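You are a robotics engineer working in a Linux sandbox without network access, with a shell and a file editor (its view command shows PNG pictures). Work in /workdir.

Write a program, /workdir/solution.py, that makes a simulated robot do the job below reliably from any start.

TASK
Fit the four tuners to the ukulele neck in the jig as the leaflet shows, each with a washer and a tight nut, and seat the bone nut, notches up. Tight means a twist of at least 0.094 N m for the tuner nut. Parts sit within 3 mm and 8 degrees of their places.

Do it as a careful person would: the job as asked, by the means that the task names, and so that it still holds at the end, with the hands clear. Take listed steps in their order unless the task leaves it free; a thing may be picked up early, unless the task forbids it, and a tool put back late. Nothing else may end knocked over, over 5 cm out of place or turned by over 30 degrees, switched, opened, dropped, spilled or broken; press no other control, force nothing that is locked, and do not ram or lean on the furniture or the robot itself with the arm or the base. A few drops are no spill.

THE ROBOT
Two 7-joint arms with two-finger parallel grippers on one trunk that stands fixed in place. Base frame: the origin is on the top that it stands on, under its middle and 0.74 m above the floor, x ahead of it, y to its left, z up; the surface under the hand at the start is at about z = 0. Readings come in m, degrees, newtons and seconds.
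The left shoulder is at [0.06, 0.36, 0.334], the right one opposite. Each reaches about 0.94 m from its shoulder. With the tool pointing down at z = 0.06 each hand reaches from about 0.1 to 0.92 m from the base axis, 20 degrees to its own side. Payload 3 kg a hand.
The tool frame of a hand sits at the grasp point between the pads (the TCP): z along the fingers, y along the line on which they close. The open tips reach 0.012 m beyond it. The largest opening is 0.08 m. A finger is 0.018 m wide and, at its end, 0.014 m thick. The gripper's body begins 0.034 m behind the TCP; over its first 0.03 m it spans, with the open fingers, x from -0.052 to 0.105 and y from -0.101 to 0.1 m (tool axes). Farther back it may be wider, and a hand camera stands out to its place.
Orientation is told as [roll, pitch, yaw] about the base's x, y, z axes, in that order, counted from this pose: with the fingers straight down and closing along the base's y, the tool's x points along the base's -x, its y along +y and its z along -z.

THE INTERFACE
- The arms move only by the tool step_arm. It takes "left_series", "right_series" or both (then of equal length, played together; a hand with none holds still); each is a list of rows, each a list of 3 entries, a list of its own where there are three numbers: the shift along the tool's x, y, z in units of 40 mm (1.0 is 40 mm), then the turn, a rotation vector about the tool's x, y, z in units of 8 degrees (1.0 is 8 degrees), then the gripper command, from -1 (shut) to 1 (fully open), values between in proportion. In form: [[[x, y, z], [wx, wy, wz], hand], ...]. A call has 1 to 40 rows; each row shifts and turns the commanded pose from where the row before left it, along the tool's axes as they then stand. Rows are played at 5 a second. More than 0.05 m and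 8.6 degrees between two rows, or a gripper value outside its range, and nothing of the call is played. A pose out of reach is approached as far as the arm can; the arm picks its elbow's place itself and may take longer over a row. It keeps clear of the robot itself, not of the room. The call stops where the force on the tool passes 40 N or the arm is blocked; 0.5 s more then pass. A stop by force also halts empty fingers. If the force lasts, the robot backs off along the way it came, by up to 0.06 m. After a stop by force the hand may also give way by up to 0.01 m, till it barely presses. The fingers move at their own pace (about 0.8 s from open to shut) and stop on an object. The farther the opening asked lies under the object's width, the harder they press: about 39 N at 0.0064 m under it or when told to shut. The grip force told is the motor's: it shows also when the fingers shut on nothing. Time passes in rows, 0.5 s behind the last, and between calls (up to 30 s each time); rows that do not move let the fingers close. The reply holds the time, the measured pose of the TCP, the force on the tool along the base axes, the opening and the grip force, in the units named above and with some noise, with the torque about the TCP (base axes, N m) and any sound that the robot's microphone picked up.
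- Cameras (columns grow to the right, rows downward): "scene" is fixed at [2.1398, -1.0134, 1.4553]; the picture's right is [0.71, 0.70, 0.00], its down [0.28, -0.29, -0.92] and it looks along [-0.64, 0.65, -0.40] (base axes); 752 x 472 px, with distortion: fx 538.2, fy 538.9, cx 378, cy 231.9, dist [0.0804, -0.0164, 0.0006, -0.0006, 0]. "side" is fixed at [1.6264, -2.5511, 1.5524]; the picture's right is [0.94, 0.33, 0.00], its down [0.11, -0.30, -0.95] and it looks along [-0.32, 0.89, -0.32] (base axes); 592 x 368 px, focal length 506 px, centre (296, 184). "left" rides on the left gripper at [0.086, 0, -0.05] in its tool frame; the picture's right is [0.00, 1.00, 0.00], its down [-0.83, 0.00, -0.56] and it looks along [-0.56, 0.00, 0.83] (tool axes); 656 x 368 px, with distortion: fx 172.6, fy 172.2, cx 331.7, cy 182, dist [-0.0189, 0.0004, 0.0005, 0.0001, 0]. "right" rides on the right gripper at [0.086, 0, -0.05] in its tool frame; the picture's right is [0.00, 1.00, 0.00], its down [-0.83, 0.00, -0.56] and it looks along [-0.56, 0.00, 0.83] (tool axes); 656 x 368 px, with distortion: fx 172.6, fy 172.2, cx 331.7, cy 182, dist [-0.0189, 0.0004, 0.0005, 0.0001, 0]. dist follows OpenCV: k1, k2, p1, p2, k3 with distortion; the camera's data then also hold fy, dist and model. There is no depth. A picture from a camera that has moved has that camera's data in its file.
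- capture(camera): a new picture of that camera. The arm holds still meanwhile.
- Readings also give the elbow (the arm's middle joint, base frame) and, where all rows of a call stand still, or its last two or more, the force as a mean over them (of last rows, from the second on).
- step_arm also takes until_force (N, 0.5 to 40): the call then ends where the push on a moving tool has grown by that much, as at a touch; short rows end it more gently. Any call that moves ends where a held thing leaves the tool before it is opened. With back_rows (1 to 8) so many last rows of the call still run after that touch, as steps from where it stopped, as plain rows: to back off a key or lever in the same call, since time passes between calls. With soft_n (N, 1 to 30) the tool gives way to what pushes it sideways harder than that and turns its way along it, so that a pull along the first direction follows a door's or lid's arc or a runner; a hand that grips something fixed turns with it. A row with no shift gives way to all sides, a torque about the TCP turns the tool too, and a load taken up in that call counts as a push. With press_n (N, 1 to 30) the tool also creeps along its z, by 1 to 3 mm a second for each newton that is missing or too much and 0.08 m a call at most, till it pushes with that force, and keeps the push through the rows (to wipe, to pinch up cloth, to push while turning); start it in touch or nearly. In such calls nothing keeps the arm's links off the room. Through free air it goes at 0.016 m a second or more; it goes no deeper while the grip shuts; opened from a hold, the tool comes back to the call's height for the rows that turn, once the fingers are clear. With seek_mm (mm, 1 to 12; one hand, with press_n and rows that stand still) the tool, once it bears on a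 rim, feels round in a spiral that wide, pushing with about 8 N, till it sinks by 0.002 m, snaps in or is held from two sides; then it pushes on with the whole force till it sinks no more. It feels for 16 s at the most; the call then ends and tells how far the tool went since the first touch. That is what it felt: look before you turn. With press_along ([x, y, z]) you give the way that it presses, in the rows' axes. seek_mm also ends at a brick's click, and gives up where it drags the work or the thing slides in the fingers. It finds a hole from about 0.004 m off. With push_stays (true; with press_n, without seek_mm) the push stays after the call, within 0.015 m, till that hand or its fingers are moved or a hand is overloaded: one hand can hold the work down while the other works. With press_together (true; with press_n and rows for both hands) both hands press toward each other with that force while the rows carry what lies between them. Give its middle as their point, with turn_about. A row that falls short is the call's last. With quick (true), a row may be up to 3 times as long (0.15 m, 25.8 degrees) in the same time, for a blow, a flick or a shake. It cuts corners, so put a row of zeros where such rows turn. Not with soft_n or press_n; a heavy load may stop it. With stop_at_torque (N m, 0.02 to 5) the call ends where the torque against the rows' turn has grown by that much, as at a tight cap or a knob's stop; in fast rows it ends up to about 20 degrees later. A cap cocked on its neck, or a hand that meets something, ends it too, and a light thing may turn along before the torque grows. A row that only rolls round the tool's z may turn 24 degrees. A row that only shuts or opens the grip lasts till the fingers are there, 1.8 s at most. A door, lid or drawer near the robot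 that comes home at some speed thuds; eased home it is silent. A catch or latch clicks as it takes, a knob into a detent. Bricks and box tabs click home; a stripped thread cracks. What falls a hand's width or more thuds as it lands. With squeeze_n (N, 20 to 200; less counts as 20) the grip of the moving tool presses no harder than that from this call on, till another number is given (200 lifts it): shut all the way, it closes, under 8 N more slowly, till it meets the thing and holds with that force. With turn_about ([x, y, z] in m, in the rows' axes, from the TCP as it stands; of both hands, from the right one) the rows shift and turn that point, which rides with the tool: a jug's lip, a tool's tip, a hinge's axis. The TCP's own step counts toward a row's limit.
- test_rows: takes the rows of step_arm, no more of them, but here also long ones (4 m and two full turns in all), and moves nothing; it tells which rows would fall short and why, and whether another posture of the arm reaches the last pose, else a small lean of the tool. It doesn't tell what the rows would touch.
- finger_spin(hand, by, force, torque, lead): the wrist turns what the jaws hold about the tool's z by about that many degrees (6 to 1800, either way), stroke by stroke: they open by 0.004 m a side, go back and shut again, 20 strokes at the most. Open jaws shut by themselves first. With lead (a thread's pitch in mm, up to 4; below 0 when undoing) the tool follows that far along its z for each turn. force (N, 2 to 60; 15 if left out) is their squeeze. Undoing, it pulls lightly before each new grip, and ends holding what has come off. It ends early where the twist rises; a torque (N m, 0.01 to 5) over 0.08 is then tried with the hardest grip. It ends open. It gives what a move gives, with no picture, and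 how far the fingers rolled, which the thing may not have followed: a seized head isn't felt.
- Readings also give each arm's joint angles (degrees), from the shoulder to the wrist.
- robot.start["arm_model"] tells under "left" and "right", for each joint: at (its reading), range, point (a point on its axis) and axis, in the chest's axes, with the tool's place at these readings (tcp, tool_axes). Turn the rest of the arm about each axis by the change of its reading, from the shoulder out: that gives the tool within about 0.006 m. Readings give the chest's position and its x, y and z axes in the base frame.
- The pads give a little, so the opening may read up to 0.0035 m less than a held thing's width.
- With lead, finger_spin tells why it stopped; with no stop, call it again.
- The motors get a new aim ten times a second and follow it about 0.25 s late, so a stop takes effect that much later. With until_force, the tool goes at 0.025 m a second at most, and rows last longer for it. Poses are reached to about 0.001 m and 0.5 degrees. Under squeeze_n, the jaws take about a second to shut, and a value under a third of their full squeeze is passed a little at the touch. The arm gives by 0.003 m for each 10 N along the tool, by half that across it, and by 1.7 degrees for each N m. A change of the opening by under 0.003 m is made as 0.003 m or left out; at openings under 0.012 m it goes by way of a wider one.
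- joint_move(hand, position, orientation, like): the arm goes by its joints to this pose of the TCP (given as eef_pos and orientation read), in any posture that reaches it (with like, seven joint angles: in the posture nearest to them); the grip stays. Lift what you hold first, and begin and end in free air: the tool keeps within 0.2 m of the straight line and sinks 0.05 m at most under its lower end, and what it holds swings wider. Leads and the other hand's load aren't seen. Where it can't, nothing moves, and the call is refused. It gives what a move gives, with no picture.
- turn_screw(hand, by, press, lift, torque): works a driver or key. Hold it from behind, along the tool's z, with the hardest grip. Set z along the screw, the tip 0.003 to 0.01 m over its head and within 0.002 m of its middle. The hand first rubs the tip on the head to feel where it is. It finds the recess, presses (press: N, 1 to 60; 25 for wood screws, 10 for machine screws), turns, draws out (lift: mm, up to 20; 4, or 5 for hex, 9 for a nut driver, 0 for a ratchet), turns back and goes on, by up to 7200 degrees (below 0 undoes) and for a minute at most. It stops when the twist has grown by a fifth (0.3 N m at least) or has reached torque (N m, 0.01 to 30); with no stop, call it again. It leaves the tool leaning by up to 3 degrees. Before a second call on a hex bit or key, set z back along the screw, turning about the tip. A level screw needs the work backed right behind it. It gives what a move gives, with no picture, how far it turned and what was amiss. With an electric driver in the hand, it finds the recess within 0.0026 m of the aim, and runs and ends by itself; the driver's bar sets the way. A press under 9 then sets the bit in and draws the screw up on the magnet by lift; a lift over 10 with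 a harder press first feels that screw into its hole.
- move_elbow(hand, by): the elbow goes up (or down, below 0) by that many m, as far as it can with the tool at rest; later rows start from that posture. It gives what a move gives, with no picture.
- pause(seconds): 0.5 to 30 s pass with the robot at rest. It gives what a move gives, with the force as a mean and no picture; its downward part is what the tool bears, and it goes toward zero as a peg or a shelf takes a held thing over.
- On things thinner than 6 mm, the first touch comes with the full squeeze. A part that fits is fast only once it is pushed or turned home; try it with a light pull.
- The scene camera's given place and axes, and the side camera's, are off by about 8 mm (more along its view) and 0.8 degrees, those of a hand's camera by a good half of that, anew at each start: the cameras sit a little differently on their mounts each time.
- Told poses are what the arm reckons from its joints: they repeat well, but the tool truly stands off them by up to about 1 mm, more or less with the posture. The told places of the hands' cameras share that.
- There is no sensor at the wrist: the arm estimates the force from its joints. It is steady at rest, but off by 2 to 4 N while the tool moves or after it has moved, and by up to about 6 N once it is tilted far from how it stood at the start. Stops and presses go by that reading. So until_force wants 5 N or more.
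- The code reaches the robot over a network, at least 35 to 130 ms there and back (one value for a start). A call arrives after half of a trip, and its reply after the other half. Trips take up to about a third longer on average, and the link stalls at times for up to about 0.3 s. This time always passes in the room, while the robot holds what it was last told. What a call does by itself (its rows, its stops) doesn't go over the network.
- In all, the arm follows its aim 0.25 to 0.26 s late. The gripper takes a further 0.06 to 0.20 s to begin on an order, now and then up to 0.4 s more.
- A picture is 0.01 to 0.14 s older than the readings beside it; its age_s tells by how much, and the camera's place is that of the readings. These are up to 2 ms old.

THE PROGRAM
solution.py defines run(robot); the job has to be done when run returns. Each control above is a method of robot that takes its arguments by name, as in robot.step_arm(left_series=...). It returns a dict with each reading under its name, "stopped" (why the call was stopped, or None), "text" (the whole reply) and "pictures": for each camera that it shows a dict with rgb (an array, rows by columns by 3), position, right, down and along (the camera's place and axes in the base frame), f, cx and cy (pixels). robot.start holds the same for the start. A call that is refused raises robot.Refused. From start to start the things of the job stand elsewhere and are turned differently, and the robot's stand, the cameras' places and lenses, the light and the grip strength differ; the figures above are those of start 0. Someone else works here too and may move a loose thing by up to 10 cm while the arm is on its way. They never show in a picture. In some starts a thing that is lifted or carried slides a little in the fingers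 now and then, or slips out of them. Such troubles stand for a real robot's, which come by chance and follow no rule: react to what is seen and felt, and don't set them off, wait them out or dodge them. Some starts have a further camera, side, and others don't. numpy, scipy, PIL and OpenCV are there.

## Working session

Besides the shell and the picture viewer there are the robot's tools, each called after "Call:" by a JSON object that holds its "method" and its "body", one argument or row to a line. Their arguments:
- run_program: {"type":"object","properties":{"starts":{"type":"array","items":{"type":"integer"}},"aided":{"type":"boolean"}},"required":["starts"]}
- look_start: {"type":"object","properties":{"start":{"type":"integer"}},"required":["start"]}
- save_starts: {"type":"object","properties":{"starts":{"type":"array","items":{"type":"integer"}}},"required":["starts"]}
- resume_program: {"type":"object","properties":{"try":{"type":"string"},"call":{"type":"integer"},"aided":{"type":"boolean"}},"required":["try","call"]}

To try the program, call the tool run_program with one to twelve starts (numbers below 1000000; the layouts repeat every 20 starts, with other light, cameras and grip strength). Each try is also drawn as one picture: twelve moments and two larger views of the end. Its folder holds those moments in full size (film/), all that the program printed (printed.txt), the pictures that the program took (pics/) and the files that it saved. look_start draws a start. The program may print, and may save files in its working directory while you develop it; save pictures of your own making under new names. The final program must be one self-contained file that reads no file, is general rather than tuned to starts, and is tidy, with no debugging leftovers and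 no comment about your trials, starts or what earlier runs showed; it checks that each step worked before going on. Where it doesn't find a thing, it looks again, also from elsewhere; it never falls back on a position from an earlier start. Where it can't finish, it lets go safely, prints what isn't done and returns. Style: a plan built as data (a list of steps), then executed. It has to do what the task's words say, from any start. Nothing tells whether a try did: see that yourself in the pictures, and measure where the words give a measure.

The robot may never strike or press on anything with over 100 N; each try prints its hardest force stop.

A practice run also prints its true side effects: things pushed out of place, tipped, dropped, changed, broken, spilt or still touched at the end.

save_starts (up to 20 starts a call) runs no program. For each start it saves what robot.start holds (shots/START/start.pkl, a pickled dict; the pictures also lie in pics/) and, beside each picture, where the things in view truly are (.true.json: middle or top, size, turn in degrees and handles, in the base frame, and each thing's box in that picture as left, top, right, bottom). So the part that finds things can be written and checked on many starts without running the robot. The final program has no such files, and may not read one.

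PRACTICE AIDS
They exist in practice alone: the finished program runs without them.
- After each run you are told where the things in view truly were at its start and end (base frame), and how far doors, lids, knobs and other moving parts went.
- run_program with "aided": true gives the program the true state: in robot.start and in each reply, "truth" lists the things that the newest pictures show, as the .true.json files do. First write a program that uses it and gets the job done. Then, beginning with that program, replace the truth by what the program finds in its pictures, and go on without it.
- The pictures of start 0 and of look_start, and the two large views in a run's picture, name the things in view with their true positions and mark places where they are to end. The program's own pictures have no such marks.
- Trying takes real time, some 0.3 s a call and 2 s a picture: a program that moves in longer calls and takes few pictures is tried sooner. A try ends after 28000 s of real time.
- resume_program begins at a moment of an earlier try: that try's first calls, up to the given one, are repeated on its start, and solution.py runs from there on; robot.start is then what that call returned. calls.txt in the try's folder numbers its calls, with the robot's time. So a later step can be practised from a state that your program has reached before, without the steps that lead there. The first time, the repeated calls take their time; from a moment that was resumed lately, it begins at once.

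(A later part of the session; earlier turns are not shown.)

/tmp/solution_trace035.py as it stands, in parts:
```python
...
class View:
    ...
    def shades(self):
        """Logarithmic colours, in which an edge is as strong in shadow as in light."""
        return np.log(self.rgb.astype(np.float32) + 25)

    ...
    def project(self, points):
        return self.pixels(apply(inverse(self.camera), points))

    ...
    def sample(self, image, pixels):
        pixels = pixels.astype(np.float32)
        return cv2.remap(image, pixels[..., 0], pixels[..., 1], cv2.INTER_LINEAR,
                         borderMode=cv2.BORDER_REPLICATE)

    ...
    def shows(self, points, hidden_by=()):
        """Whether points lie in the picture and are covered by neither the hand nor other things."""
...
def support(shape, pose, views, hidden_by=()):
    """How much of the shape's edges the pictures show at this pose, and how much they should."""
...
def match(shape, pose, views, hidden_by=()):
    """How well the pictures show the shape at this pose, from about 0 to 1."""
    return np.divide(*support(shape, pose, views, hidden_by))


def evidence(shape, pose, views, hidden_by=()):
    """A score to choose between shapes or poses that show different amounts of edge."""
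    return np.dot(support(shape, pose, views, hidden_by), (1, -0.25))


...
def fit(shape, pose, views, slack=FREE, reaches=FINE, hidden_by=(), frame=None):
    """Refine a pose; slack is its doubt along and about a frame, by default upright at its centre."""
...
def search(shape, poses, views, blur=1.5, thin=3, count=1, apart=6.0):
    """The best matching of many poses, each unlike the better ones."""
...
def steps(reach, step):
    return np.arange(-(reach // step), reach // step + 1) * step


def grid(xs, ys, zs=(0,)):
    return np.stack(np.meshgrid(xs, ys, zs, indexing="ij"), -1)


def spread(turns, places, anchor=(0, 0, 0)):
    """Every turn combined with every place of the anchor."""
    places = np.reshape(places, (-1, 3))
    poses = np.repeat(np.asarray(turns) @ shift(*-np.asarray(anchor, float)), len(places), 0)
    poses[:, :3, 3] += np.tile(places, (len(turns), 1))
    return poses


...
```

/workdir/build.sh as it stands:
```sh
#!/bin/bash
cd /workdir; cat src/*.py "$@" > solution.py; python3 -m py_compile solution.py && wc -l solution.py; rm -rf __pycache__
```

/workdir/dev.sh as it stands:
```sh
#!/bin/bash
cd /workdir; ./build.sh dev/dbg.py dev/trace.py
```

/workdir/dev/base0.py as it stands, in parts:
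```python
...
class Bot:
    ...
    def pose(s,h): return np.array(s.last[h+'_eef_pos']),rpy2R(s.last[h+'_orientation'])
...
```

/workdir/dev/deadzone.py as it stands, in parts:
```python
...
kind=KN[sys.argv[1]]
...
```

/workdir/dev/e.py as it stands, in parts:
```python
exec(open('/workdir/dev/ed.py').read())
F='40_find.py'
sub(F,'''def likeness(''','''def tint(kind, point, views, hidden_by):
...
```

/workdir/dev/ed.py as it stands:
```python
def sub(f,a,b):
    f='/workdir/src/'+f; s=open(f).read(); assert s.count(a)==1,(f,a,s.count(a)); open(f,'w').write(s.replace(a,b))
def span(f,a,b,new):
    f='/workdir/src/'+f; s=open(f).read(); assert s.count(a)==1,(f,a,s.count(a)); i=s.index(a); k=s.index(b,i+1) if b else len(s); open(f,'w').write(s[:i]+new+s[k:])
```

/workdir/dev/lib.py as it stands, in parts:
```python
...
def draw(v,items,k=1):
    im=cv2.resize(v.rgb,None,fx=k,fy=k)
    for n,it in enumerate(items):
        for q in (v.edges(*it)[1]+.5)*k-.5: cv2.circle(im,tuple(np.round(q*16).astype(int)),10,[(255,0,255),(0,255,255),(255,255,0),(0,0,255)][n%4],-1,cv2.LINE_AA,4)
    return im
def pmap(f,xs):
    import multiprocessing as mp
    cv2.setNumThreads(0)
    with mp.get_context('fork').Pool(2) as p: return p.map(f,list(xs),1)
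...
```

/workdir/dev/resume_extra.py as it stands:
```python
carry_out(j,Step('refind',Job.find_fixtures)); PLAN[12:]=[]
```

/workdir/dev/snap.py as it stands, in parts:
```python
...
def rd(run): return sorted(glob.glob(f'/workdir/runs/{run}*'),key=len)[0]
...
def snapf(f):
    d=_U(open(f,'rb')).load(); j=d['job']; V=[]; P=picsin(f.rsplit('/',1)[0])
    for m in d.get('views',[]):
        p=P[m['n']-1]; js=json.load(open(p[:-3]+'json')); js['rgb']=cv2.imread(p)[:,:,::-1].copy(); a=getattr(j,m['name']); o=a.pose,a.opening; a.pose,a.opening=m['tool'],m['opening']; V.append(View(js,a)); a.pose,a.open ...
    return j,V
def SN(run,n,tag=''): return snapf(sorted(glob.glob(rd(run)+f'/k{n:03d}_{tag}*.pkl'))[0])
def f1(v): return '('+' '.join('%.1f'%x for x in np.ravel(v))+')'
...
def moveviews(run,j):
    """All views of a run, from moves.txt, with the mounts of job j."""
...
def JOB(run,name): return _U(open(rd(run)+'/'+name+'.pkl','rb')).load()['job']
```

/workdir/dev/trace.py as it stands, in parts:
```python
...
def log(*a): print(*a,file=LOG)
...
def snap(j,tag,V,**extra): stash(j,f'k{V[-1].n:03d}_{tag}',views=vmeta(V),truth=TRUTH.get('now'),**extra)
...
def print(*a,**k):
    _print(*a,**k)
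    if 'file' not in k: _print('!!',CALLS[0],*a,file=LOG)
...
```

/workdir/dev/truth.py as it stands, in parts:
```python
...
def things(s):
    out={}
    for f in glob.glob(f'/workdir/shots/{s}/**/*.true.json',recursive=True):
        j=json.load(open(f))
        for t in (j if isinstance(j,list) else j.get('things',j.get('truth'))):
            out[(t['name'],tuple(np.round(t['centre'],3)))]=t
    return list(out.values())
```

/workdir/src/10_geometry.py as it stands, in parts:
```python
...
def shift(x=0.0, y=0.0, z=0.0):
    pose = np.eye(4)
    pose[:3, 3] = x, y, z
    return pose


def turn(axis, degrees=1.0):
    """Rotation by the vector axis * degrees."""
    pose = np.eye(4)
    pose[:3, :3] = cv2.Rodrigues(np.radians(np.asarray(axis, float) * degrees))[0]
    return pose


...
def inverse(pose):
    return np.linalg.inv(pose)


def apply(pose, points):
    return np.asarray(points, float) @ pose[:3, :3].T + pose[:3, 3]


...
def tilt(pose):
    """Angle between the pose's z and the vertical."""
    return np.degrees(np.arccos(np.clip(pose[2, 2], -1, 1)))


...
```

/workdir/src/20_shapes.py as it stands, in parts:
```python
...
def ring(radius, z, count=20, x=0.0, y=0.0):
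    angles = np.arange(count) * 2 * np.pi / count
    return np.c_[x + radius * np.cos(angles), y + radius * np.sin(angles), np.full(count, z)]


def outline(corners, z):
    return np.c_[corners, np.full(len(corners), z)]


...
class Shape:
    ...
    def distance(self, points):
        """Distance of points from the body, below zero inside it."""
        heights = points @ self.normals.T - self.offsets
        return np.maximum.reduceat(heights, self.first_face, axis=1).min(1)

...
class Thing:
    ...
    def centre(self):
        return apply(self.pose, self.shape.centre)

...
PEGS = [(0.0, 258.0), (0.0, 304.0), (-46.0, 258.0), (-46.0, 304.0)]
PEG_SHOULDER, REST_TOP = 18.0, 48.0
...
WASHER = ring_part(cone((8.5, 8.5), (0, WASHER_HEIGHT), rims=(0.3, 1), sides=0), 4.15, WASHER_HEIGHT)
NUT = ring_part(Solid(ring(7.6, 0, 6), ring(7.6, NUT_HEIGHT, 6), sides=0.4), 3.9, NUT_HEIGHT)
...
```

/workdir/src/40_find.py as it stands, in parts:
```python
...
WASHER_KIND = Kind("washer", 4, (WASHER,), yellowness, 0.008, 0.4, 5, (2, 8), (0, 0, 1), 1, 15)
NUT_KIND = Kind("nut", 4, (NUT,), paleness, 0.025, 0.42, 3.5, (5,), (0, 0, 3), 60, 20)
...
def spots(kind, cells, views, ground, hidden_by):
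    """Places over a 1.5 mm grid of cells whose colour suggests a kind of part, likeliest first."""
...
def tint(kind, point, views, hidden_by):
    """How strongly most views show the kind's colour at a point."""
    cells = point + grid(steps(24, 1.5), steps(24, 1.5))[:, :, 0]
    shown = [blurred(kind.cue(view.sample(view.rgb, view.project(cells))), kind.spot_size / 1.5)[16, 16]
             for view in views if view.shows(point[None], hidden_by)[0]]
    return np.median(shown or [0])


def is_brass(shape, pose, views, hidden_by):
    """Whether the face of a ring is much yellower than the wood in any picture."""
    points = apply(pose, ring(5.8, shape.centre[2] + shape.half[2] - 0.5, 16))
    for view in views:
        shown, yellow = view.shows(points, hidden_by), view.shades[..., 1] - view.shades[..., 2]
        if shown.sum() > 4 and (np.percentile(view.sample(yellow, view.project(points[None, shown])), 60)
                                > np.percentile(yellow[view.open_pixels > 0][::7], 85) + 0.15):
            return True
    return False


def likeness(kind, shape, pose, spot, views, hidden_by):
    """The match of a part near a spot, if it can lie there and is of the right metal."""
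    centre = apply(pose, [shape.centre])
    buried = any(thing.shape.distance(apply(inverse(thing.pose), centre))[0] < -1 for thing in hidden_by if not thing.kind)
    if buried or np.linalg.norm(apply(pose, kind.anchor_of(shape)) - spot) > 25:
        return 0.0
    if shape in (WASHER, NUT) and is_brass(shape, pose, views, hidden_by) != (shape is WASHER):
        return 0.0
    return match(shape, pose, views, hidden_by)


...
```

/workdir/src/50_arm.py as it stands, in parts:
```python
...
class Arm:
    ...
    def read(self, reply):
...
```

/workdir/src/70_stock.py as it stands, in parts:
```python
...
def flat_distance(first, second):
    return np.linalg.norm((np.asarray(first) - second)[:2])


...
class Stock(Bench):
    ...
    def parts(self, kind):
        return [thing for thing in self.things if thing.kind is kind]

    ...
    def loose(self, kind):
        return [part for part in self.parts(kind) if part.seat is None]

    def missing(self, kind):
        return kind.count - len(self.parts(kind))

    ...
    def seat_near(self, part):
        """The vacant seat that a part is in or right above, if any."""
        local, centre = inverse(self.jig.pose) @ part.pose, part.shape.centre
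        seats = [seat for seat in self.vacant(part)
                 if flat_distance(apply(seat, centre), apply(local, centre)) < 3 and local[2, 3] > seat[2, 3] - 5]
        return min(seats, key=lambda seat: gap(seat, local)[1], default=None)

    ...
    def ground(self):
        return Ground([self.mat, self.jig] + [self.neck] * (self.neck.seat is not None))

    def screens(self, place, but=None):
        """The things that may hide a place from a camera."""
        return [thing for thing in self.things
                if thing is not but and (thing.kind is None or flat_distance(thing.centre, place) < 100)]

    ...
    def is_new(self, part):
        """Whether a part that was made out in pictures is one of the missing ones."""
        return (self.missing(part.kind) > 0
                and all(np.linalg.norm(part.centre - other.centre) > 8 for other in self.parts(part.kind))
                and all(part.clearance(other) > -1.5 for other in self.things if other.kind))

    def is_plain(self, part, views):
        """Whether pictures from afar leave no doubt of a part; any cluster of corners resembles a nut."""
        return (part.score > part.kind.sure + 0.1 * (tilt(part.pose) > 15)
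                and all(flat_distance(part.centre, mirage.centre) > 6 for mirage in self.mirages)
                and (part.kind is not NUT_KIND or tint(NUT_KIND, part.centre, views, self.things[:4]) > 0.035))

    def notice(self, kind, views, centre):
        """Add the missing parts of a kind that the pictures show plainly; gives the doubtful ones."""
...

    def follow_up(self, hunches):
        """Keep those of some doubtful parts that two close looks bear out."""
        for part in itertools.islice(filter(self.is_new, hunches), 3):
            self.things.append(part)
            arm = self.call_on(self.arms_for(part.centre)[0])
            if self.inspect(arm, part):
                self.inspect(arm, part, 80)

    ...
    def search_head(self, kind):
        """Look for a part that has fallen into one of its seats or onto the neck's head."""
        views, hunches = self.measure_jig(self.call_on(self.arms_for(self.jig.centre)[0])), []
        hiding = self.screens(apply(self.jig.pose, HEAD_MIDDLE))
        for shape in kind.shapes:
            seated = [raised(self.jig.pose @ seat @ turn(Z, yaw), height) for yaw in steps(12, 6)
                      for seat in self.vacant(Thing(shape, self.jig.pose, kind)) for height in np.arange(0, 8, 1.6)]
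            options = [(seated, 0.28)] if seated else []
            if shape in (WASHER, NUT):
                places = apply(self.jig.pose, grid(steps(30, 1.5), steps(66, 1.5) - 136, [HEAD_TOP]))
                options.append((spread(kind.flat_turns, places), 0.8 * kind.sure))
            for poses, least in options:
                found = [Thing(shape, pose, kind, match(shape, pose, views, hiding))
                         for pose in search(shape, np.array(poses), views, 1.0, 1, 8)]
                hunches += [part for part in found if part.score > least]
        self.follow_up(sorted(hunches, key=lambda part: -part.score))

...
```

Call:
{"method": "resume_program", "body": {
  "try": "037_start9",
  "call": 343,
  "aided": true
}}

```text
start 9: the program ran to its end; ended at 1063 s after 565 calls; force stops 0; side effects: none; picture: runs/039_start9/film.png
truly, at the start (base frame, m): ukulele tuner middle [0.603, -0.347, 0.032], turned 127.0 degrees; ukulele tuner middle [0.497, -0.444, 0.012], turned -59.0 degrees; ukulele tuner middle [0.375, -0.45, 0.022], turned -86.0 degrees; ukulele tuner middle [0.5, -0.28, 0.032], turned 79.0 degrees; ukulele neck middle [0.59, -0.038, 0.038], turned 90.0 degrees; brass tuner washer middle [0.425, 0.218, 0.019], turned 90.0 degrees; brass tuner washer middle [0.425, 0.264, 0.019], turned 90.0 degrees; brass tuner washer middle [0.379, 0.218, 0.019], turned 90.0 degrees; brass tuner washer middle [0.379, 0.264, 0.019], turned 90.0 degrees; white bone nut middle [0.608, 0.204, 0.015], turned 167.0 degrees; tuner nut middle [0.413, 0.271, 0.013], turned 148.0 degrees; tuner nut middle [0.464, 0.302, 0.013], turned 50.0 degrees; tuner nut middle [0.631, 0.312, 0.013], turned -111.0 degrees; tuner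 nut middle [0.382, 0.353, 0.003], turned 38.0 degrees; maple neck jig middle [0.425, -0.04, 0.033], turned 90.0 degrees; ukulele board middle [0.495, -0.04, 0.024], turned 90.0 degrees
truly, at the end (base frame, m): ukulele tuner middle [0.457, -0.166, 0.069], turned 90.0 degrees; ukulele tuner middle [0.458, -0.212, 0.069], turned 90.0 degrees; ukulele tuner middle [0.393, -0.212, 0.069], turned 90.0 degrees; ukulele tuner middle [0.393, -0.166, 0.069], turned 90.0 degrees; ukulele neck middle [0.425, -0.039, 0.05], turned 90.0 degrees; brass tuner washer middle [0.407, -0.213, 0.074], turned 23.0 degrees; brass tuner washer middle [0.407, -0.213, 0.073], turned -6.0 degrees; maple neck jig middle [0.425, -0.04, 0.033], turned 90.0 degrees; ukulele board middle [0.495, -0.04, 0.024], turned 90.0 degrees; ukulele leaflet middle [0.22, -0.04, 0.133], turned 90.0 degrees
truly, parts that move: brown carton right bottom flap turns from 90 (shut) to 0 (open) degrees: 1 at the start, 1 to 1 on the way, 1 at the end; brown carton left bottom flap turns from 90 (shut) to 0 (open) degrees: -1.1 at the start, -1.1 to -1.1 on the way, -1.1 at the end
put on washer 1: the left arm was stopped on its way
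put on washer 1: the left arm was stopped on its way
put on washer 1: the washer is not seen in its place
```

```bash
cd /workdir; cut -c1-150 runs/039_start9/log.txt
```

```text
== 99 refind call 1 real 1
 fixtures jig [425.25 -39.83   0.  ] yaw 0.0 tilt 0.0 0.48 neck (140.3 -11.9 10.9) y7 t62 s0.00 true+16.4 0.32 leaf (221.7 -38.5) 0.30
== 10 lower the neck over the posts call 15 real 33
  jig 7 3 True (-0.4 -0.3) m0.66
  tuners 7 0.55 0.54 0.52 0.52
  neck at 12 (91.4 -3.7 -25.9) (5.1 -59.7 5.9) corr (-2.8 13.8 1.3) m0.63
  hover 13 m0.54 w172 (0.2 -0.6 0.0)
  take right neck True tilt 15 yaw -266 open+14 cost 25 w20.3 miss (-0.4 0.0 -0.1)
  set aside neck (179.3 3.0 22.2) y15 t44 s0.00 true+57.4
 fixtures jig [425.35 -40.13   0.  ] yaw 0.0 tilt 0.0 0.52 neck (145.8 -6.0 -11.7) y4 t0 s0.00 true+0.8 0.74 leaf (224.1 -39.7) 0.35
  jig 20 3 True (-0.3 -0.1) m0.67
  tuners 20 0.51 0.52 0.52 0.52
  neck at 25 (155.7 -6.0 -11.9) (-0.0 0.0 3.6) corr (0.1 -0.4 -0.1) m0.74
  hover 26 m0.68 w277 (0.1 0.2 -0.0)
  take left neck True tilt 0 yaw -86 open+14 cost 0 w39.9 miss (-0.1 0.0 0.2)
  watch 27 head (-0.4 0.2 42.4) (0.1 0.3 -0.1) corr (-0.0 0.1 -0.4) m0.68
  watch 28 head (0.4 0.7 38.8) (-0.1 -0.1 0.2) corr (-0.1 -0.1 0.5) m0.68
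  watch 29 head (1.0 -0.1 35.4) (-0.2 0.0 0.2) corr (-0.0 0.1 -0.1) m0.65
  watch 30 head (1.0 -0.3 25.2) (-0.2 0.1 0.3) corr (0.2 0.2 -0.1) m0.62
  watch 31 head (0.6 0.1 15.5) (-0.4 -0.2 0.1) corr (-0.3 -0.3 2.7) m0.53
  watch 32 head (0.5 0.3 5.0) (-0.0 0.3 0.1) corr (0.5 0.2 -0.3) m0.41
  neck at 37 (0.0 -0.9 -0.1) (0.1 0.5 0.1) corr (-0.5 -0.2 -0.8) m0.65
  jig 37 5 True (0.5 0.1) m0.64
  tuners 37 0.47 0.46 0.44 0.51
== 11 put on washer 1 call 142 real 171
  look 40 washer (-45.6 305.0 18.0) y-1 t0 s0.79 true+0.2 moved 0.2
  look 40 washer (0.1 305.0 18.0) y6 t0 s0.76 true+0.5 moved 0.3
  look 40 washer (-45.7 259.0 18.0) y-3 t0 s0.74 true+0.2 moved 0.3
  look 40 nut (-11.7 311.8 10.0) y58 t0 s0.71 true+0.4 moved 0.1
  hover 41 m0.69 w69 (0.2 -0.2 0.0)
  take left washer True tilt 0 yaw -38 open+14 cost 0 w15.7 miss (-0.0 0.0 -0.4)
   STOP 166 step_arm stopped in row 5 (left hand): the held thing left the tool; the commanded pose is now the measured one
!! 166 put on washer 1: the left arm was stopped on its way
  forget washer (115.1 111.4 82.9) y-32 t0 s0.79 true+197.8
 survey (115.3 110.9 83.7)
  noticed 46 washer (115.3 165.2 10.0) y16 t0 s0.80 true+0.5
  look 49 washer (115.2 165.2 10.0) y-14 t0 s0.88 true+0.4 moved 0.2
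  hover 50 m0.78 w68 (0.3 0.2 0.0)
  take left washer True tilt 0 yaw -149 open+14 cost 40 w15.0 miss (-0.5 0.0 0.1)
   STOP 207 step_arm stopped in row 8 (left hand): the held thing left the tool; the commanded pose is now the measured one
!! 207 put on washer 1: the left arm was stopped on its way
  forget washer (115.1 -79.4 96.9) y45 t0 s0.88 true+259.2
 survey (115.0 -80.0 97.7)
  noticed 55 washer (115.1 -41.9 10.0) y12 t0 s0.87 true+0.8
  look 58 washer (114.8 -41.6 10.0) y-7 t0 s0.76 true+0.5 moved 0.4
  hover 59 m0.79 w69 (0.5 -0.3 0.0)
  take right washer True tilt 0 yaw -187 open+14 cost 40 w15.0 miss (0.4 0.0 0.1)
  hold 60 m0.70 w15.0 true (-1.6 0.2 -0.4) 
  jig 60 1 True (-0.0 -0.4) m0.56
  jig 61 2 True (-0.0 0.0) m0.58
   tap (-0.4 -0.3 10.2)
  jig 64 3 True (0.1 0.2) m0.63
  look 64 washer (-18.7 -172.1 72.0) y-122 t0 s0.00 true+0.5 moved 1.2
  forget washer (-19.2 -173.2 72.0) y-120 t0 s0.76 true+1.7
!! 274 put on washer 1: the washer is not seen in its place
 search head
  jig 67 3 True (0.0 -0.1) m0.61
  hunch washer (10.5 -73.0 72.0) y-0 t0 s0.60 true+102.9
  hunch washer (-12.0 -77.5 72.0) y-0 t0 s0.58 true+94.5
  hunch washer (-18.0 -172.0 72.0) y-0 t0 s0.49 true+0.4
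  look 70 washer (10.3 -73.8 79.0) y-0 t0 s0.00 true+102.2 moved 7.1
  forget washer (10.5 -73.0 72.0) y-0 t0 s0.60 true+102.9
  look 73 washer (-11.5 -78.8 71.7) y6 t13 s0.00 true+93.3 moved 1.3
  forget washer (-12.0 -77.5 72.0) y-0 t0 s0.58 true+94.5
  jig 76 3 True (-0.2 -0.0) m0.61
  look 76 washer (-18.5 -172.0 72.0) y10 t0 s0.00 true+0.5 moved 0.7
  forget washer (-17.8 -172.0 72.0) y-0 t0 s0.49 true+0.4
 survey (-19.3 -173.8 72.8)
 survey (70.0 -110.0 10.0)
 survey (70.0 -350.0 10.0)
  hunch washer (-40.6 -184.3 69.6) y1 t6 s0.35 true+25.9
  look 94 washer (-43.4 -193.8 70.1) y7 t19 s0.00 true+33.8 moved 10.0
  forget washer (-40.6 -184.3 69.6) y1 t6 s0.35 true+25.9
 survey (70.0 110.0 10.0)
  noticed 99 washer (34.9 -131.7 72.2) y12 t10 s0.44 true+66.5
  look 102 washer (43.2 -130.5 22.0) y7 t0 s0.00 true+89.4 moved 50.8
  forget washer (34.9 -131.7 72.2) y12 t10 s0.44 true+66.5
 search head
  jig 105 3 True (0.2 0.2) m0.66
  hunch washer (10.5 -70.0 72.0) y-0 t0 s0.60 true+105.9
  hunch washer (-18.0 -70.0 72.0) y-0 t0 s0.52 true+102.0
  hunch washer (10.5 -79.0 72.0) y-0 t0 s0.47 true+97.3
  look 108 washer (11.0 -69.6 79.0) y0 t0 s0.00 true+106.7 moved 7.0
  forget washer (10.5 -70.0 72.0) y-0 t0 s0.60 true+105.9
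  look 111 washer (-9.7 -80.0 78.4) y8 t25 s0.00 true+92.9 moved 14.1
  forget washer (-18.0 -70.0 72.0) y-0 t0 s0.52 true+102.0
  look 114 washer (10.1 -78.0 79.0) y1 t0 s0.00 moved 7.1
  forget washer (10.5 -79.0 72.0) y-0 t0 s0.47
 survey (34.7 -132.2 73.0)
 survey (70.0 -110.0 10.0)
 survey (70.0 -350.0 10.0)
 survey (70.0 110.0 10.0)
  hunch washer (34.3 -133.4 71.9) y9 t9 s0.40 true+65.4
  look 137 washer (43.1 -132.4 22.0) y10 t0 s0.00 true+88.6 moved 50.6
  forget washer (34.3 -133.4 71.9) y9 t9 s0.40 true+65.4
 survey (70.0 350.0 10.0)
  look 145 washer (0.2 305.1 18.0) y6 t0 s0.73 true+0.4 moved 0.1
  look 145 washer (0.2 259.0 18.0) y4 t0 s0.73 true+0.3 moved 0.2
  look 145 nut (-11.7 312.2 10.0) y-3 t0 s0.73 true+59.8 moved 0.2
  look 145 nut (39.4 343.2 10.0) y18 t0 s0.77 true+0.4 moved 0.4
  hover 146 m0.71 w69 (0.5 0.1 0.0)
  take left washer True tilt 0 yaw -47 open+14 cost 0 w16.1 miss (-0.0 0.0 0.5)
  jig 147 1 True (0.1 0.1) m0.55
  jig 148 2 True (-0.0 0.1) m0.60
   tap (-0.4 -0.5 10.1)
  jig 151 3 True (0.3 0.1) m0.64
  look 151 washer (-18.8 -172.5 73.9) y-62 t5 s0.44 true+0.7 moved 2.0
end real 592 calls 565
```

```bash
cd /workdir && cat > /tmp/t6.py <<'EOF'
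exec(open('/workdir/dev/snap.py').read())
def vals(shape,pose,V,hid,r=5.8):
    out=[]
    points=apply(pose,ring(r,shape.centre[2]+shape.half[2]-.5,16))
    for v in V:
        shown=v.shows(points,hid); y=v.shades[...,1]-v.shades[...,2]
        if shown.sum()>4: s=v.sample(y,v.project(points[None,shown])); out.append((np.percentile(s,60),np.percentile(s,85),np.percentile(y[v.open_pixels>0][::7],85),np.percentile(y[v.open_pixels>0][::7],50)))
    return np.array(out)
ims=[]
for n,k in ((64,'look'),(76,'look'),(151,'look')):
    f=sorted(glob.glob(rd('039_start9')+f'/k{n:03d}_look*.pkl'))[0]; j,V=snapf(f); p=j.things[int(f.split('look')[1][:-4])]
    print(n,vals(WASHER,p.pose,V,j.screens(p.centre,p)).round(2).tolist())
    for v in V:
        c=v.project(p.centre).astype(int); ims.append(cv2.resize(v.rgb[c[1]-25:c[1]+25,c[0]-25:c[0]+25],None,fx=4,fy=4))
cv2.imwrite('/workdir/v/a.png',np.vstack([np.hstack(ims[:3]+ims[3:6])])[:,:,::-1])
EOF
rm -f v/a.png; python3 /tmp/t6.py
```

```text
64 [[0.3400000035762787, 0.4000000059604645, 0.30000001192092896, 0.1899999976158142], [0.18000000715255737, 0.3700000047683716, 0.33000001311302185, 0.20000000298023224], [0.2199999988079071, 0.5799999833106995, 0.33000001311302185, 0.1899999976158142]]
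76 [[0.3700000047683716, 0.38999998569488525, 0.2800000011920929, 0.1899999976158142], [0.07999999821186066, 0.20999999344348907, 0.3199999928474426, 0.1899999976158142], [0.3100000023841858, 0.5799999833106995, 0.3199999928474426, 0.1899999976158142]]
151 [[0.46000000834465027, 0.49000000953674316, 0.3199999928474426, 0.18000000715255737], [0.6499999761581421, 0.7200000286102295, 0.3199999928474426, 0.20999999344348907], [0.12999999523162842, 0.41999998688697815, 0.3199999928474426, 0.1899999976158142]]
```

View /workdir/v/a.png

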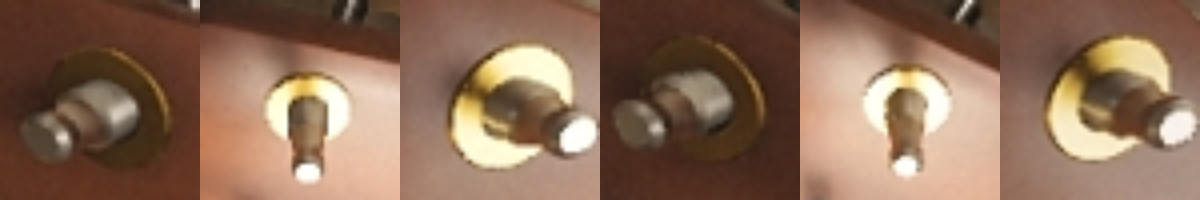

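```bash
cd /workdir && cat > /tmp/t7.py <<'EOF'
exec(open('/workdir/dev/snap.py').read())
def vals(shape,pose,V,hid):
    out=[]
    points=apply(pose,ring(5.8,shape.centre[2]+shape.half[2]-.5,16))
    for v in V:
        shown=v.shows(points,hid); y=v.shades[...,1]-v.shades[...,2]
        if shown.sum()>4: out.append(np.percentile(v.sample(y,v.project(points[None,shown])),[60,85])-np.percentile(y[v.open_pixels>0][::7],85))
    return np.max(out,0) if out else None
def one(d):
    R=[]; log=open(d+'/log.txt').read()
    for f in sorted(glob.glob(d+'/k*_look*.pkl')):
        j,V=snapf(f); p=j.things[int(f.split('look')[1][:-4])]
        if p.kind not in (WASHER_KIND,NUT_KIND): continue
        n=int(f.split('/k')[1][:3]); best=None
        for m in re.finditer(rf'look {n} {p.kind.name} \(([^)]*)\) y(\S+) t(\d+) s(\S+) true\+(\S+)',log):
            c=apply(j.jig.pose,list(map(float,m[1].split())))
            if np.linalg.norm(c-p.pose[:3,3])<3 and float(m[5])<1.5 and int(m[3])<8: best=shift(*c)@turn(Z,float(m[2])),float(m[4])
        if best:
            b=vals(p.shape,best[0],V,j.screens(p.centre,p))
            if b is not None: R.append((p.kind.name+('_post' if best[0][2,3]>60 else ''),*b,best[1],d[-11:],n))
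    return R
R=sum(pmap(one,sorted(glob.glob('/workdir/runs/03[79]_*'))),[])
for k in ('washer','washer_post','nut','nut_post'):
    A=np.array([r[1:4] for r in R if r[0]==k])
    if len(A): print(k,len(A),*[np.percentile(A[:,i],[0,2,10,50,90,98,100]).round(2) for i in range(3)],sep='\n   ')
EOF
OMP_NUM_THREADS=1 python3 /tmp/t7.py
```

```text
washer
   101
   [0.05 0.21 0.26 0.38 0.44 0.47 0.47]
   [0.2  0.26 0.3  0.4  0.46 0.48 0.48]
   [0.   0.66 0.69 0.74 0.83 0.86 0.88]
washer_post
   47
   [0.07 0.07 0.27 0.41 0.44 0.45 0.47]
   [0.24 0.24 0.33 0.43 0.46 0.47 0.48]
   [0.   0.   0.42 0.49 0.56 0.6  0.62]
nut
   88
   [-0.22 -0.21 -0.18 -0.15 -0.1  -0.07 -0.05]
   [-0.21 -0.2  -0.17 -0.13 -0.07 -0.05 -0.04]
   [0.57 0.61 0.66 0.73 0.79 0.83 0.83]
```

```bash
cd /workdir && cat > /tmp/e6.py <<'EOF'
exec(open('/workdir/dev/ed.py').read())
span('40_find.py','def is_brass(','def likeness','''def brassiness(shape, pose, views, hidden_by):
    """How much yellower than the wood the face of a ring gets in any picture."""
    points, found = apply(pose, ring(5.8, shape.centre[2] + shape.half[2] - 0.5, 16)), []
    for view in views:
        shown, yellow = view.shows(points, hidden_by), view.shades[..., 1] - view.shades[..., 2]
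        if shown.sum() > 4:
            found.append(np.percentile(view.sample(yellow, view.project(points[None, shown])), 85)
                         - np.percentile(yellow[view.open_pixels > 0][::7], 85))
    return max(found, default=0.0)


''')
sub('40_find.py','''    if shape in (WASHER, NUT) and is_brass(shape, pose, views, hidden_by) != (shape is WASHER):
        return 0.0
''','''    if (shape is WASHER and brassiness(shape, pose, views, hidden_by) < 0
            or shape is NUT and brassiness(shape, pose, views, hidden_by) > 0.17):
        return 0.0
''')
sub('70_stock.py','steps(66, 1.5) - 136','steps(52, 1.5) - 152')
EOF
python3 /tmp/e6.py; cat > /tmp/t8.py <<'EOF'
exec(open('/workdir/dev/snap.py').read())
def one(c):
    run,n=c; j,V=SN(run,n,'notice'); t=time.time()
    for p in j.parts(WASHER_KIND):
        if p.seat is None: j.things.remove(p)
    centre=np.mean([v.eye for v in V],0)*(1,1,0)+10*Z
    H=j.notice(WASHER_KIND,V,centre)
    sh=lambda t:f'{f1(t.centre)}t{tilt(t.pose):.0f}s{t.score:.2f}'
    return f'{run} {n} sure: '+' '.join(sh(t) for t in j.loose(WASHER_KIND))+' hunch: '+' '.join(sh(t) for t in H[:3])+f' {time.time()-t:.0f}s'
C=[('037_start17',154)]+[(d.split('/')[-1],int(sorted(glob.glob(d+'/k*_notice.pkl'))[0].split('/k')[1][:3])) for d in sorted(glob.glob('/workdir/runs/037_*')) if glob.glob(d+'/k*_notice.pkl')]
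print('\n'.join(pmap(one,C)))
EOF
OMP_NUM_THREADS=1 python3 /tmp/t8.py | sed 's/\.[0-9]\([ )]\)/\1/g' | cut -c1-250
```

```text
037_start17 154 sure: (378 415 18)t0s0.48 hunch:  3s
037_start11 13 sure: (375 314 18)t0s0.78 (328 314 18)t0s0.74 (375 268 18)t0s0.68 (329 223 23)t35s0.67 hunch:  3s
037_start13 13 sure: (380 170 21)t31s0.77 (379 264 18)t0s0.75 (425 263 18)t0s0.74 (425 217 18)t0s0.70 hunch:  3s
037_start16 13 sure: (425 313 18)t0s0.76 (377 223 22)t41s0.76 (403 221 22)t31s0.75 (379 314 18)t0s0.68 hunch:  3s
037_start17 13 sure: (377 321 22)t32s0.71 (379 414 18)t0s0.69 (425 368 18)t0s0.68 (425 414 18)t0s0.68 hunch:  3s
037_start18 13 sure: (375 264 18)t0s0.76 (327 170 21)t32s0.67 (375 218 18)t0s0.66 (329 264 18)t0s0.64 hunch:  3s
037_start2 13 sure: (424 313 18)t0s0.77 (378 220 22)t33s0.76 (424 267 18)t0s0.67 (378 313 18)t0s0.65 hunch:  3s
037_start4 13 sure: (327 170 22)t33s0.76 (374 263 18)t0s0.73 (374 217 18)t0s0.66 (328 264 19)t5s0.64 hunch:  3s
037_start5 13 sure: (425 213 18)t0s0.78 (425 167 18)t0s0.66 (379 214 18)t0s0.65 (379 168 18)t0s0.62 hunch:  3s
037_start7 13 sure: (425 313 17)t4s0.77 (378 314 17)t1s0.70 (378 268 17)t3s0.67 (425 267 17)t6s0.65 hunch:  4s
037_start8 13 sure: (375 264 18)t0s0.78 (328 264 18)t0s0.68 (375 217 18)t0s0.66 (328 218 18)t0s0.63 hunch:  3s
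037_start9 13 sure: (384 172 22)t37s0.82 (424 263 18)t0s0.70 (424 217 18)t0s0.70 (378 264 18)t0s0.68 hunch:  3s
```

```bash
cd /workdir && grep "noticed 13 washer" runs/037_start9/log.txt; cat > /tmp/t9.py <<'EOF'
exec(open('/workdir/dev/snap.py').read())
j,V=SN('037_start9',13,'notice')
for p in j.parts(WASHER_KIND): j.things.remove(p)
centre=np.mean([v.eye for v in V],0)*(1,1,0)+10*Z
i0=identify
def identify(kind,spot,*a):
    r=i0(kind,spot,*a); print(f1(spot),f1(r.centre),'t%.0f s%.2f'%(tilt(r.pose),r.score),[ '%.0f/%.0f'%support(WASHER,r.pose,[v],a[2]) for v in V]); return r
j.notice(WASHER_KIND,V,centre)
p=j.loose(WASHER_KIND)[0]; ims=[]
for v in V:
    c=np.clip(v.project(p.centre),40,(615,327)).astype(int); ims.append(draw(v,[(WASHER,p.pose)],3)[3*c[1]-120:3*c[1]+120,3*c[0]-120:3*c[0]+120])
cv2.imwrite('/workdir/v/a.png',np.hstack(ims)[:,:,::-1])
EOF
rm -f v/a.png; python3 /tmp/t9.py
```

```text
  noticed 13 washer (-46.8 304.0 18.0) y2 t0 s0.72 true+46.3
  noticed 13 washer (-0.6 303.9 18.0) y17 t0 s0.70 true+0.3
  noticed 13 washer (-0.6 257.8 18.0) y-11 t0 s0.70 true+0.3
  noticed 13 washer (-46.8 257.9 18.0) y-5 t0 s0.65 true+46.4
(424.2 217.4 19.0) (424.8 217.8 18.8) t0 s0.70 ['30/48', '0/3', '18/34', '35/47', '49/68']
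(424.1 263.4 19.0) (424.8 263.9 18.8) t0 s0.70 ['32/57', '20/39', '22/38', '38/56', '53/68']
(378.2 217.3 19.0) (378.6 217.9 18.8) t0 s0.64 ['29/49', '17/35', '17/34', '34/47', '0/3']
(378.1 263.3 19.0) (378.7 264.0 18.8) t0 s0.68 ['37/57', '17/39', '23/38', '45/56', '0/3']
(424.0 260.8 20.0) (424.8 263.9 18.8) t0 s0.70 ['33/57', '20/39', '22/38', '38/56', '53/68']
(424.0 214.3 20.0) (424.8 217.8 18.8) t0 s0.69 ['30/48', '0/3', '18/34', '35/48', '48/68']
(379.0 265.3 26.0) (378.7 264.0 18.8) t0 s0.68 ['37/57', '17/39', '23/38', '45/56', '0/3']
(380.5 220.3 26.0) (378.7 217.9 18.8) t0 s0.64 ['29/49', '17/35', '17/34', '35/48', '0/3']
(455.5 163.3 24.0) (443.9 167.4 19.7) t24 s0.15 ['11/18', '0/3', '10/14', '11/18', '13/30']
(331.0 155.8 8.0) (323.8 155.3 9.9) t35 s0.49 ['24/30', '19/24', '4/27', '5/34', '0/3']
(373.0 170.8 18.0) (384.4 172.3 22.9) t37 s0.82 ['22/27', '2/6', '12/18', '16/21', '0/3']
(368.5 161.8 24.0) (378.0 168.2 20.4) t31 s0.21 ['14/21', '3/6', '8/12', '13/19', '0/3']
(382.0 325.3 8.0) (384.1 325.1 10.4) t31 s0.23 ['4/54', '21/37', '14/31', '1/54', '0/3']
(395.5 160.3 24.0) (387.4 170.9 22.4) t32 s0.76 ['20/27', '1/4', '12/16', '13/22', '0/3']
```

View /workdir/v/a.png

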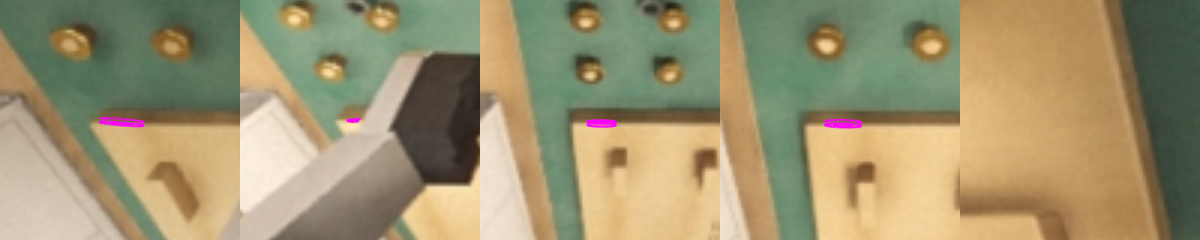

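```bash
cd /workdir && cat > /tmp/t8.py <<'EOF'
exec(open('/workdir/dev/snap.py').read())
i0=identify; OUT=[]
def identify(kind,spot,V,g,h,*a):
    r=i0(kind,spot,V,g,h,*a); W=sorted((v for v in V if v.shows(spot[None])[0]),key=lambda v:np.linalg.norm(v.eye-spot))[:4]
    if r.score>.3: OUT.append((r,brassiness(WASHER,r.pose,W,h)))
    return r
def one(c):
    run,n=c; j,V=SN(run,n,'notice'); OUT.clear()
    for p in j.loose(WASHER_KIND): j.things.remove(p)
    centre=np.mean([v.eye for v in V],0)*(1,1,0)+10*Z
    H=j.notice(WASHER_KIND,V,centre); pegs=apply(j.mat.pose,outline(PEGS,19))
    on=lambda t:np.linalg.norm(pegs-t.centre,axis=1).min()<4
    return f'{run} {n} pegs min {min([b for t,b in OUT if on(t)],default=9):.2f} others: '+' '.join(f'{f1(apply(inverse(j.jig.pose),t.centre))}t{tilt(t.pose):.0f}s{t.score:.2f}b{b:.2f}' for t,b in OUT if not on(t))
C=[('037_start17',154)]+[(d.split('/')[-1],int(sorted(glob.glob(d+'/k*_notice.pkl'))[0].split('/k')[1][:3])) for d in sorted(glob.glob('/workdir/runs/037_*')) if glob.glob(d+'/k*_notice.pkl')]
print('\n'.join(pmap(one,C)))
EOF
OMP_NUM_THREADS=1 python3 /tmp/t8.py | sed 's/\.[0-9]\([ )]\)/\1/g' | cut -c1-250
```

```text
037_start17 154 pegs min 0.03 others: (0 306 18)t0s0.42b0.04 (-48 204 23)t18s0.31b0.08 (68 238 9)t21s0.32b0.15 (3 260 20)t10s0.39b0.03
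037_start11 13 pegs min 0.30 others: (23 213 23)t39s0.57b0.13 (-46 213 23)t35s0.67b0.10 (-101 197 10)t34s0.49b0.05
037_start13 13 pegs min 0.24 others: (-44 210 21)t31s0.77b0.08 (-101 204 9)t35s0.51b0.05
037_start16 13 pegs min 0.25 others: (-47 214 22)t41s0.76b0.07 (-102 187 13)t33s0.42b0.06 (-22 211 22)t31s0.75b0.09
037_start17 13 pegs min 0.22 others: (-47 211 22)t32s0.71b0.07
037_start18 13 pegs min 0.27 others: (-48 210 21)t32s0.67b0.07 (-104 215 12)t33s0.41b0.06 (-101 205 14)t35s0.40b0.06
037_start2 13 pegs min 0.28 others: (-46 211 22)t33s0.76b0.08 (-106 202 11)t33s0.48b0.06
037_start4 13 pegs min 0.29 others: (-47 210 22)t33s0.76b0.08 (47 218 24)t19s0.37b0.09
037_start5 13 pegs min 0.27 others: 
037_start7 13 pegs min 9.00 others: (-0 257 17)t6s0.65b0.45 (-0 303 17)t4s0.77b0.38 (-46 257 17)t3s0.67b0.37 (-46 303 17)t1s0.70b0.37 (-0 257 16)t4s0.65b0.45 (-46 303 17)t1s0.70b0.36 (-46 257 17)t3s0.67b0.37 (-0 303 17)t2s0.76b0.38 (-98 191 0)t35s0.3
037_start8 13 pegs min 0.25 others: (-46 213 23)t30s0.58b0.06 (43 217 23)t26s0.38b0.08
037_start9 13 pegs min 0.32 others: (-101 195 9)t35s0.49b0.08 (-41 212 22)t37s0.82b0.09 (-38 210 22)t32s0.76b0.09
```

```bash
cd /workdir && sed -i "s#runs/03\[79\]_\*#runs/035_start*#" /tmp/t7.py && OMP_NUM_THREADS=1 python3 /tmp/t7.py 2>&1 | tail -14; cat > /tmp/t9.py <<'EOF'
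exec(open('/workdir/dev/snap.py').read())
j,V=SN('037_start17',154,'notice'); c=np.array([492,355,18.5]); h=j.screens(c); g=j.ground()
S=spots(WASHER_KIND,c+grid(steps(230,1.5),steps(230,1.5))[:,:,0],V,g,j.things[:4]); print([(i,f1(s)) for i,s in enumerate(S) if flat_distance(s,c)<15],len(S))
W=[v for v in V if v.shows(c[None])[0]]
P=search(WASHER,spread([turn(Z,y)@turn(Y,90) for y in range(0,180,5)],c+grid(steps(2,.5),steps(2,.5)),WASHER.centre),W,1,1)[0]; P=fit(WASHER,P,W)
print(f1(apply(P,WASHER.centre)),tilt(P),match(WASHER,P,W,h),evidence(WASHER,P,W,h),brassiness(WASHER,P,W,h))
s=min(S,key=lambda s:flat_distance(s,c)); r=identify(WASHER_KIND,s,V,g,h,True); print(f1(r.centre),tilt(r.pose),r.score,evidence(WASHER,r.pose,W,h))
ims=[]
for v in W:
    q=np.clip(v.project(c),25,(630,342)).astype(int); ims.append(cv2.resize(v.rgb[q[1]-25:q[1]+25,q[0]-25:q[0]+25],None,fx=4,fy=4))
cv2.imwrite('/workdir/v/a.png',np.hstack(ims)[:,:,::-1])
EOF
rm -f v/a.png; python3 /tmp/t9.py
```

```text
   39
   [0.17 0.22 0.28 0.39 0.45 0.46 0.48]
   [0.22 0.26 0.35 0.43 0.47 0.49 0.49]
   [0.44 0.45 0.46 0.55 0.69 0.75 0.77]
nut
   64
   [-0.25 -0.2  -0.18 -0.15 -0.11 -0.09 -0.09]
   [-0.24 -0.19 -0.17 -0.14 -0.1  -0.08 -0.07]
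   [0.59 0.63 0.66 0.74 0.79 0.84 0.85]
nut_post
   5
   [-0.14 -0.14 -0.14 -0.13 -0.11 -0.1  -0.1 ]
   [-0.13 -0.13 -0.13 -0.1  -0.09 -0.09 -0.09]
   [0.5  0.51 0.53 0.59 0.7  0.75 0.76]
[(2, '(492.0 355.0 18.0)')] 22
(491.6 355.3 18.6) 91.97242431929826 0.3838312422673442 20.954933879800095 0.16348279
(491.8 355.3 18.5) 89.99999999994321 0.4110360696024253 21.429855793692063
```

View /workdir/v/a.png

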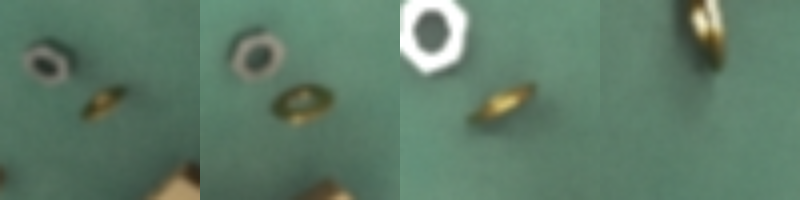

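```bash
cd /workdir && cat > /tmp/e7.py <<'EOF'
exec(open('/workdir/dev/ed.py').read())
sub('40_find.py','hidden_by) < 0\n','hidden_by) < 0.12\n')
sub('40_find.py','return max(found, default=0.0)','return max(found, default=0.15)')
span('70_stock.py','        """Whether pictures from afar leave no doubt','    def follow_up','''        """Whether pictures from afar leave no doubt of a part; stray edges and corners resemble rings."""
        tilted = tilt(part.pose) > 15
        return (part.score > part.kind.sure + 0.1 * tilted and not (tilted and part.shape in (WASHER, NUT))
                and all(flat_distance(part.centre, mirage.centre) > 6 for mirage in self.mirages)
                and (part.kind is not NUT_KIND or tint(NUT_KIND, part.centre, views, self.things[:4]) > 0.035))

    def notice(self, kind, views, centre):
        """Add the missing parts of a kind that the pictures show plainly; gives the doubtful ones."""
        def is_open(spot):
            return (-150 < apply(inverse(self.mat.pose), spot)[0] < 258 and flat_distance(spot, centre) < 330
                    and all(part.shape.distance(apply(inverse(part.pose), [spot]))[0] > 4 for part in self.things[4:]))

        ground, cells, hunches = self.ground(), centre + grid(steps(230, 1.5), steps(230, 1.5))[:, :, 0], []
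        pegs = apply(self.mat.pose, outline(PEGS, PEG_SHOULDER + 1)) if kind is WASHER_KIND else []
        places = spots(kind, cells, views, ground, self.things[:4])
        for candidates, thorough, most in ((pegs, False, 4), (places, False, 10), (places, True, 4)):
            found = [identify(kind, spot, views, ground, self.screens(spot), thorough)
                     for spot in list(filter(is_open, candidates))[:most + self.missing(kind)] if self.missing(kind)]
            for part in sorted(found, key=lambda part: -part.score):
                on_post = kind is NUT_KIND and self.seat_near(part) is not None
                if part.score > 0.75 * kind.sure and self.is_new(part) and not on_post:
                    (self.things if self.is_plain(part, views) else hunches).append(part)
        return sorted(hunches, key=lambda part: -part.score)

''')
EOF
python3 /tmp/e7.py; cat > /tmp/t8.py <<'EOF'
exec(open('/workdir/dev/snap.py').read())
def one(c):
    run,n=c; j,V=SN(run,n,'notice'); t=time.time()
    for p in j.loose(WASHER_KIND): j.things.remove(p)
    centre=np.mean([v.eye for v in V],0)*(1,1,0)+10*Z
    H=j.notice(WASHER_KIND,V,centre)
    sh=lambda t:f'{f1(apply(inverse(j.jig.pose),t.centre))}t{tilt(t.pose):.0f}s{t.score:.2f}'
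    return f'{run} {n} sure: '+' '.join(sh(t) for t in j.loose(WASHER_KIND))+' hunch: '+' '.join(sh(t) for t in H[:3])+f' {time.time()-t:.0f}s'
C=[('037_start17',154),('039_start9',46),('039_start9',55),('039_start9',99),('037_start11',13),('037_start7',13),('037_start16',13)]
print('\n'.join(pmap(one,C)))
EOF
OMP_NUM_THREADS=1 python3 /tmp/t8.py | sed 's/\.[0-9]\([ )]\)/\1/g' | cut -c1-250; cat dev/deadzone.py | cut -c1-200
```

```text
037_start17 154 sure:  hunch: (67 244 15)t69s0.40 (68 238 9)t21s0.32 5s
039_start9 46 sure: (-45 258 18)t0s0.77 (0 305 18)t0s0.64 (115 165 10)t0s0.80 hunch:  4s
039_start9 55 sure: (115 -41 10)t0s0.87 (-98 -242 1)t5s0.52 (-57 -156 22)t0s0.48 hunch: (-66 -146 18)t65s0.48 (63 -121 25)t59s0.41 (54 -195 37)t68s0.37 4s
039_start9 99 sure: (1 259 18)t0s0.70 (1 305 18)t0s0.62 (25 -75 78)t15s0.44 hunch: (30 141 35)t88s0.34 4s
037_start11 13 sure: (-0 303 18)t0s0.78 (-46 304 18)t0s0.74 (-0 258 18)t0s0.68 (-46 258 18)t0s0.65 hunch:  1s
037_start7 13 sure: (-0 303 17)t4s0.77 (-46 303 17)t1s0.70 (-46 257 17)t3s0.67 (-0 257 17)t6s0.65 hunch:  1s
037_start16 13 sure: (-0 304 18)t0s0.76 (-46 304 18)t0s0.68 (-0 258 18)t0s0.68 (-46 259 18)t0s0.63 hunch:  1s
exec(open('/workdir/dev/fake.py').read())
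import sys
kind=KN[sys.argv[1]]
XS=(-100,-72,-50,-30,0,30,50,70,90,110,130); YS=(-250,-222,-190,-150,-110,-60,40,130,195,225)
def one(xy):
    j=fake_job(0); j.things=j.things[:4]; j.neck.seat=np.eye(4)
    for sh in TUNERS.values():
        for s in SEATS[sh]: t=Thing(sh,s,TUNER_KIND); t.seat=s; j.things.append(t)
    j.move_jig(j.jig.pose)
    p=j.jig.pose@shift(*xy)@turn(Z,17); G=Ground([j.mat,j.jig]+[j.neck]*(xy[0]==0))
    p=raised(p,G.under(p[:3,3])); part=Thing(kind.shapes[0],p,kind)
    if min(part.clearance(t) for t in j.things)<-1: return ' #'
    j.things.append(part); r=next(j.takings(part,lambda a,g:g.cost if a is j.arms_for(part.centre)[0] else None),None)
    return ' X' if r is None else '%2d'%(hand_tilt(p@r[1].pose)//10)
R=pmap(one,[(x,y) for y in YS for x in XS])
print('    ',*['%4d'%x for x in XS])
for i,y in enumerate(YS): print('%4d'%y,*['  '+r for r in R[i*len(XS):(i+1)*len(XS)]])
```

```bash
cd /workdir && rm -f dev/resume_extra.py && ./dev.sh && cp -r src backup/src_040
```

```text
2198 solution.py
```

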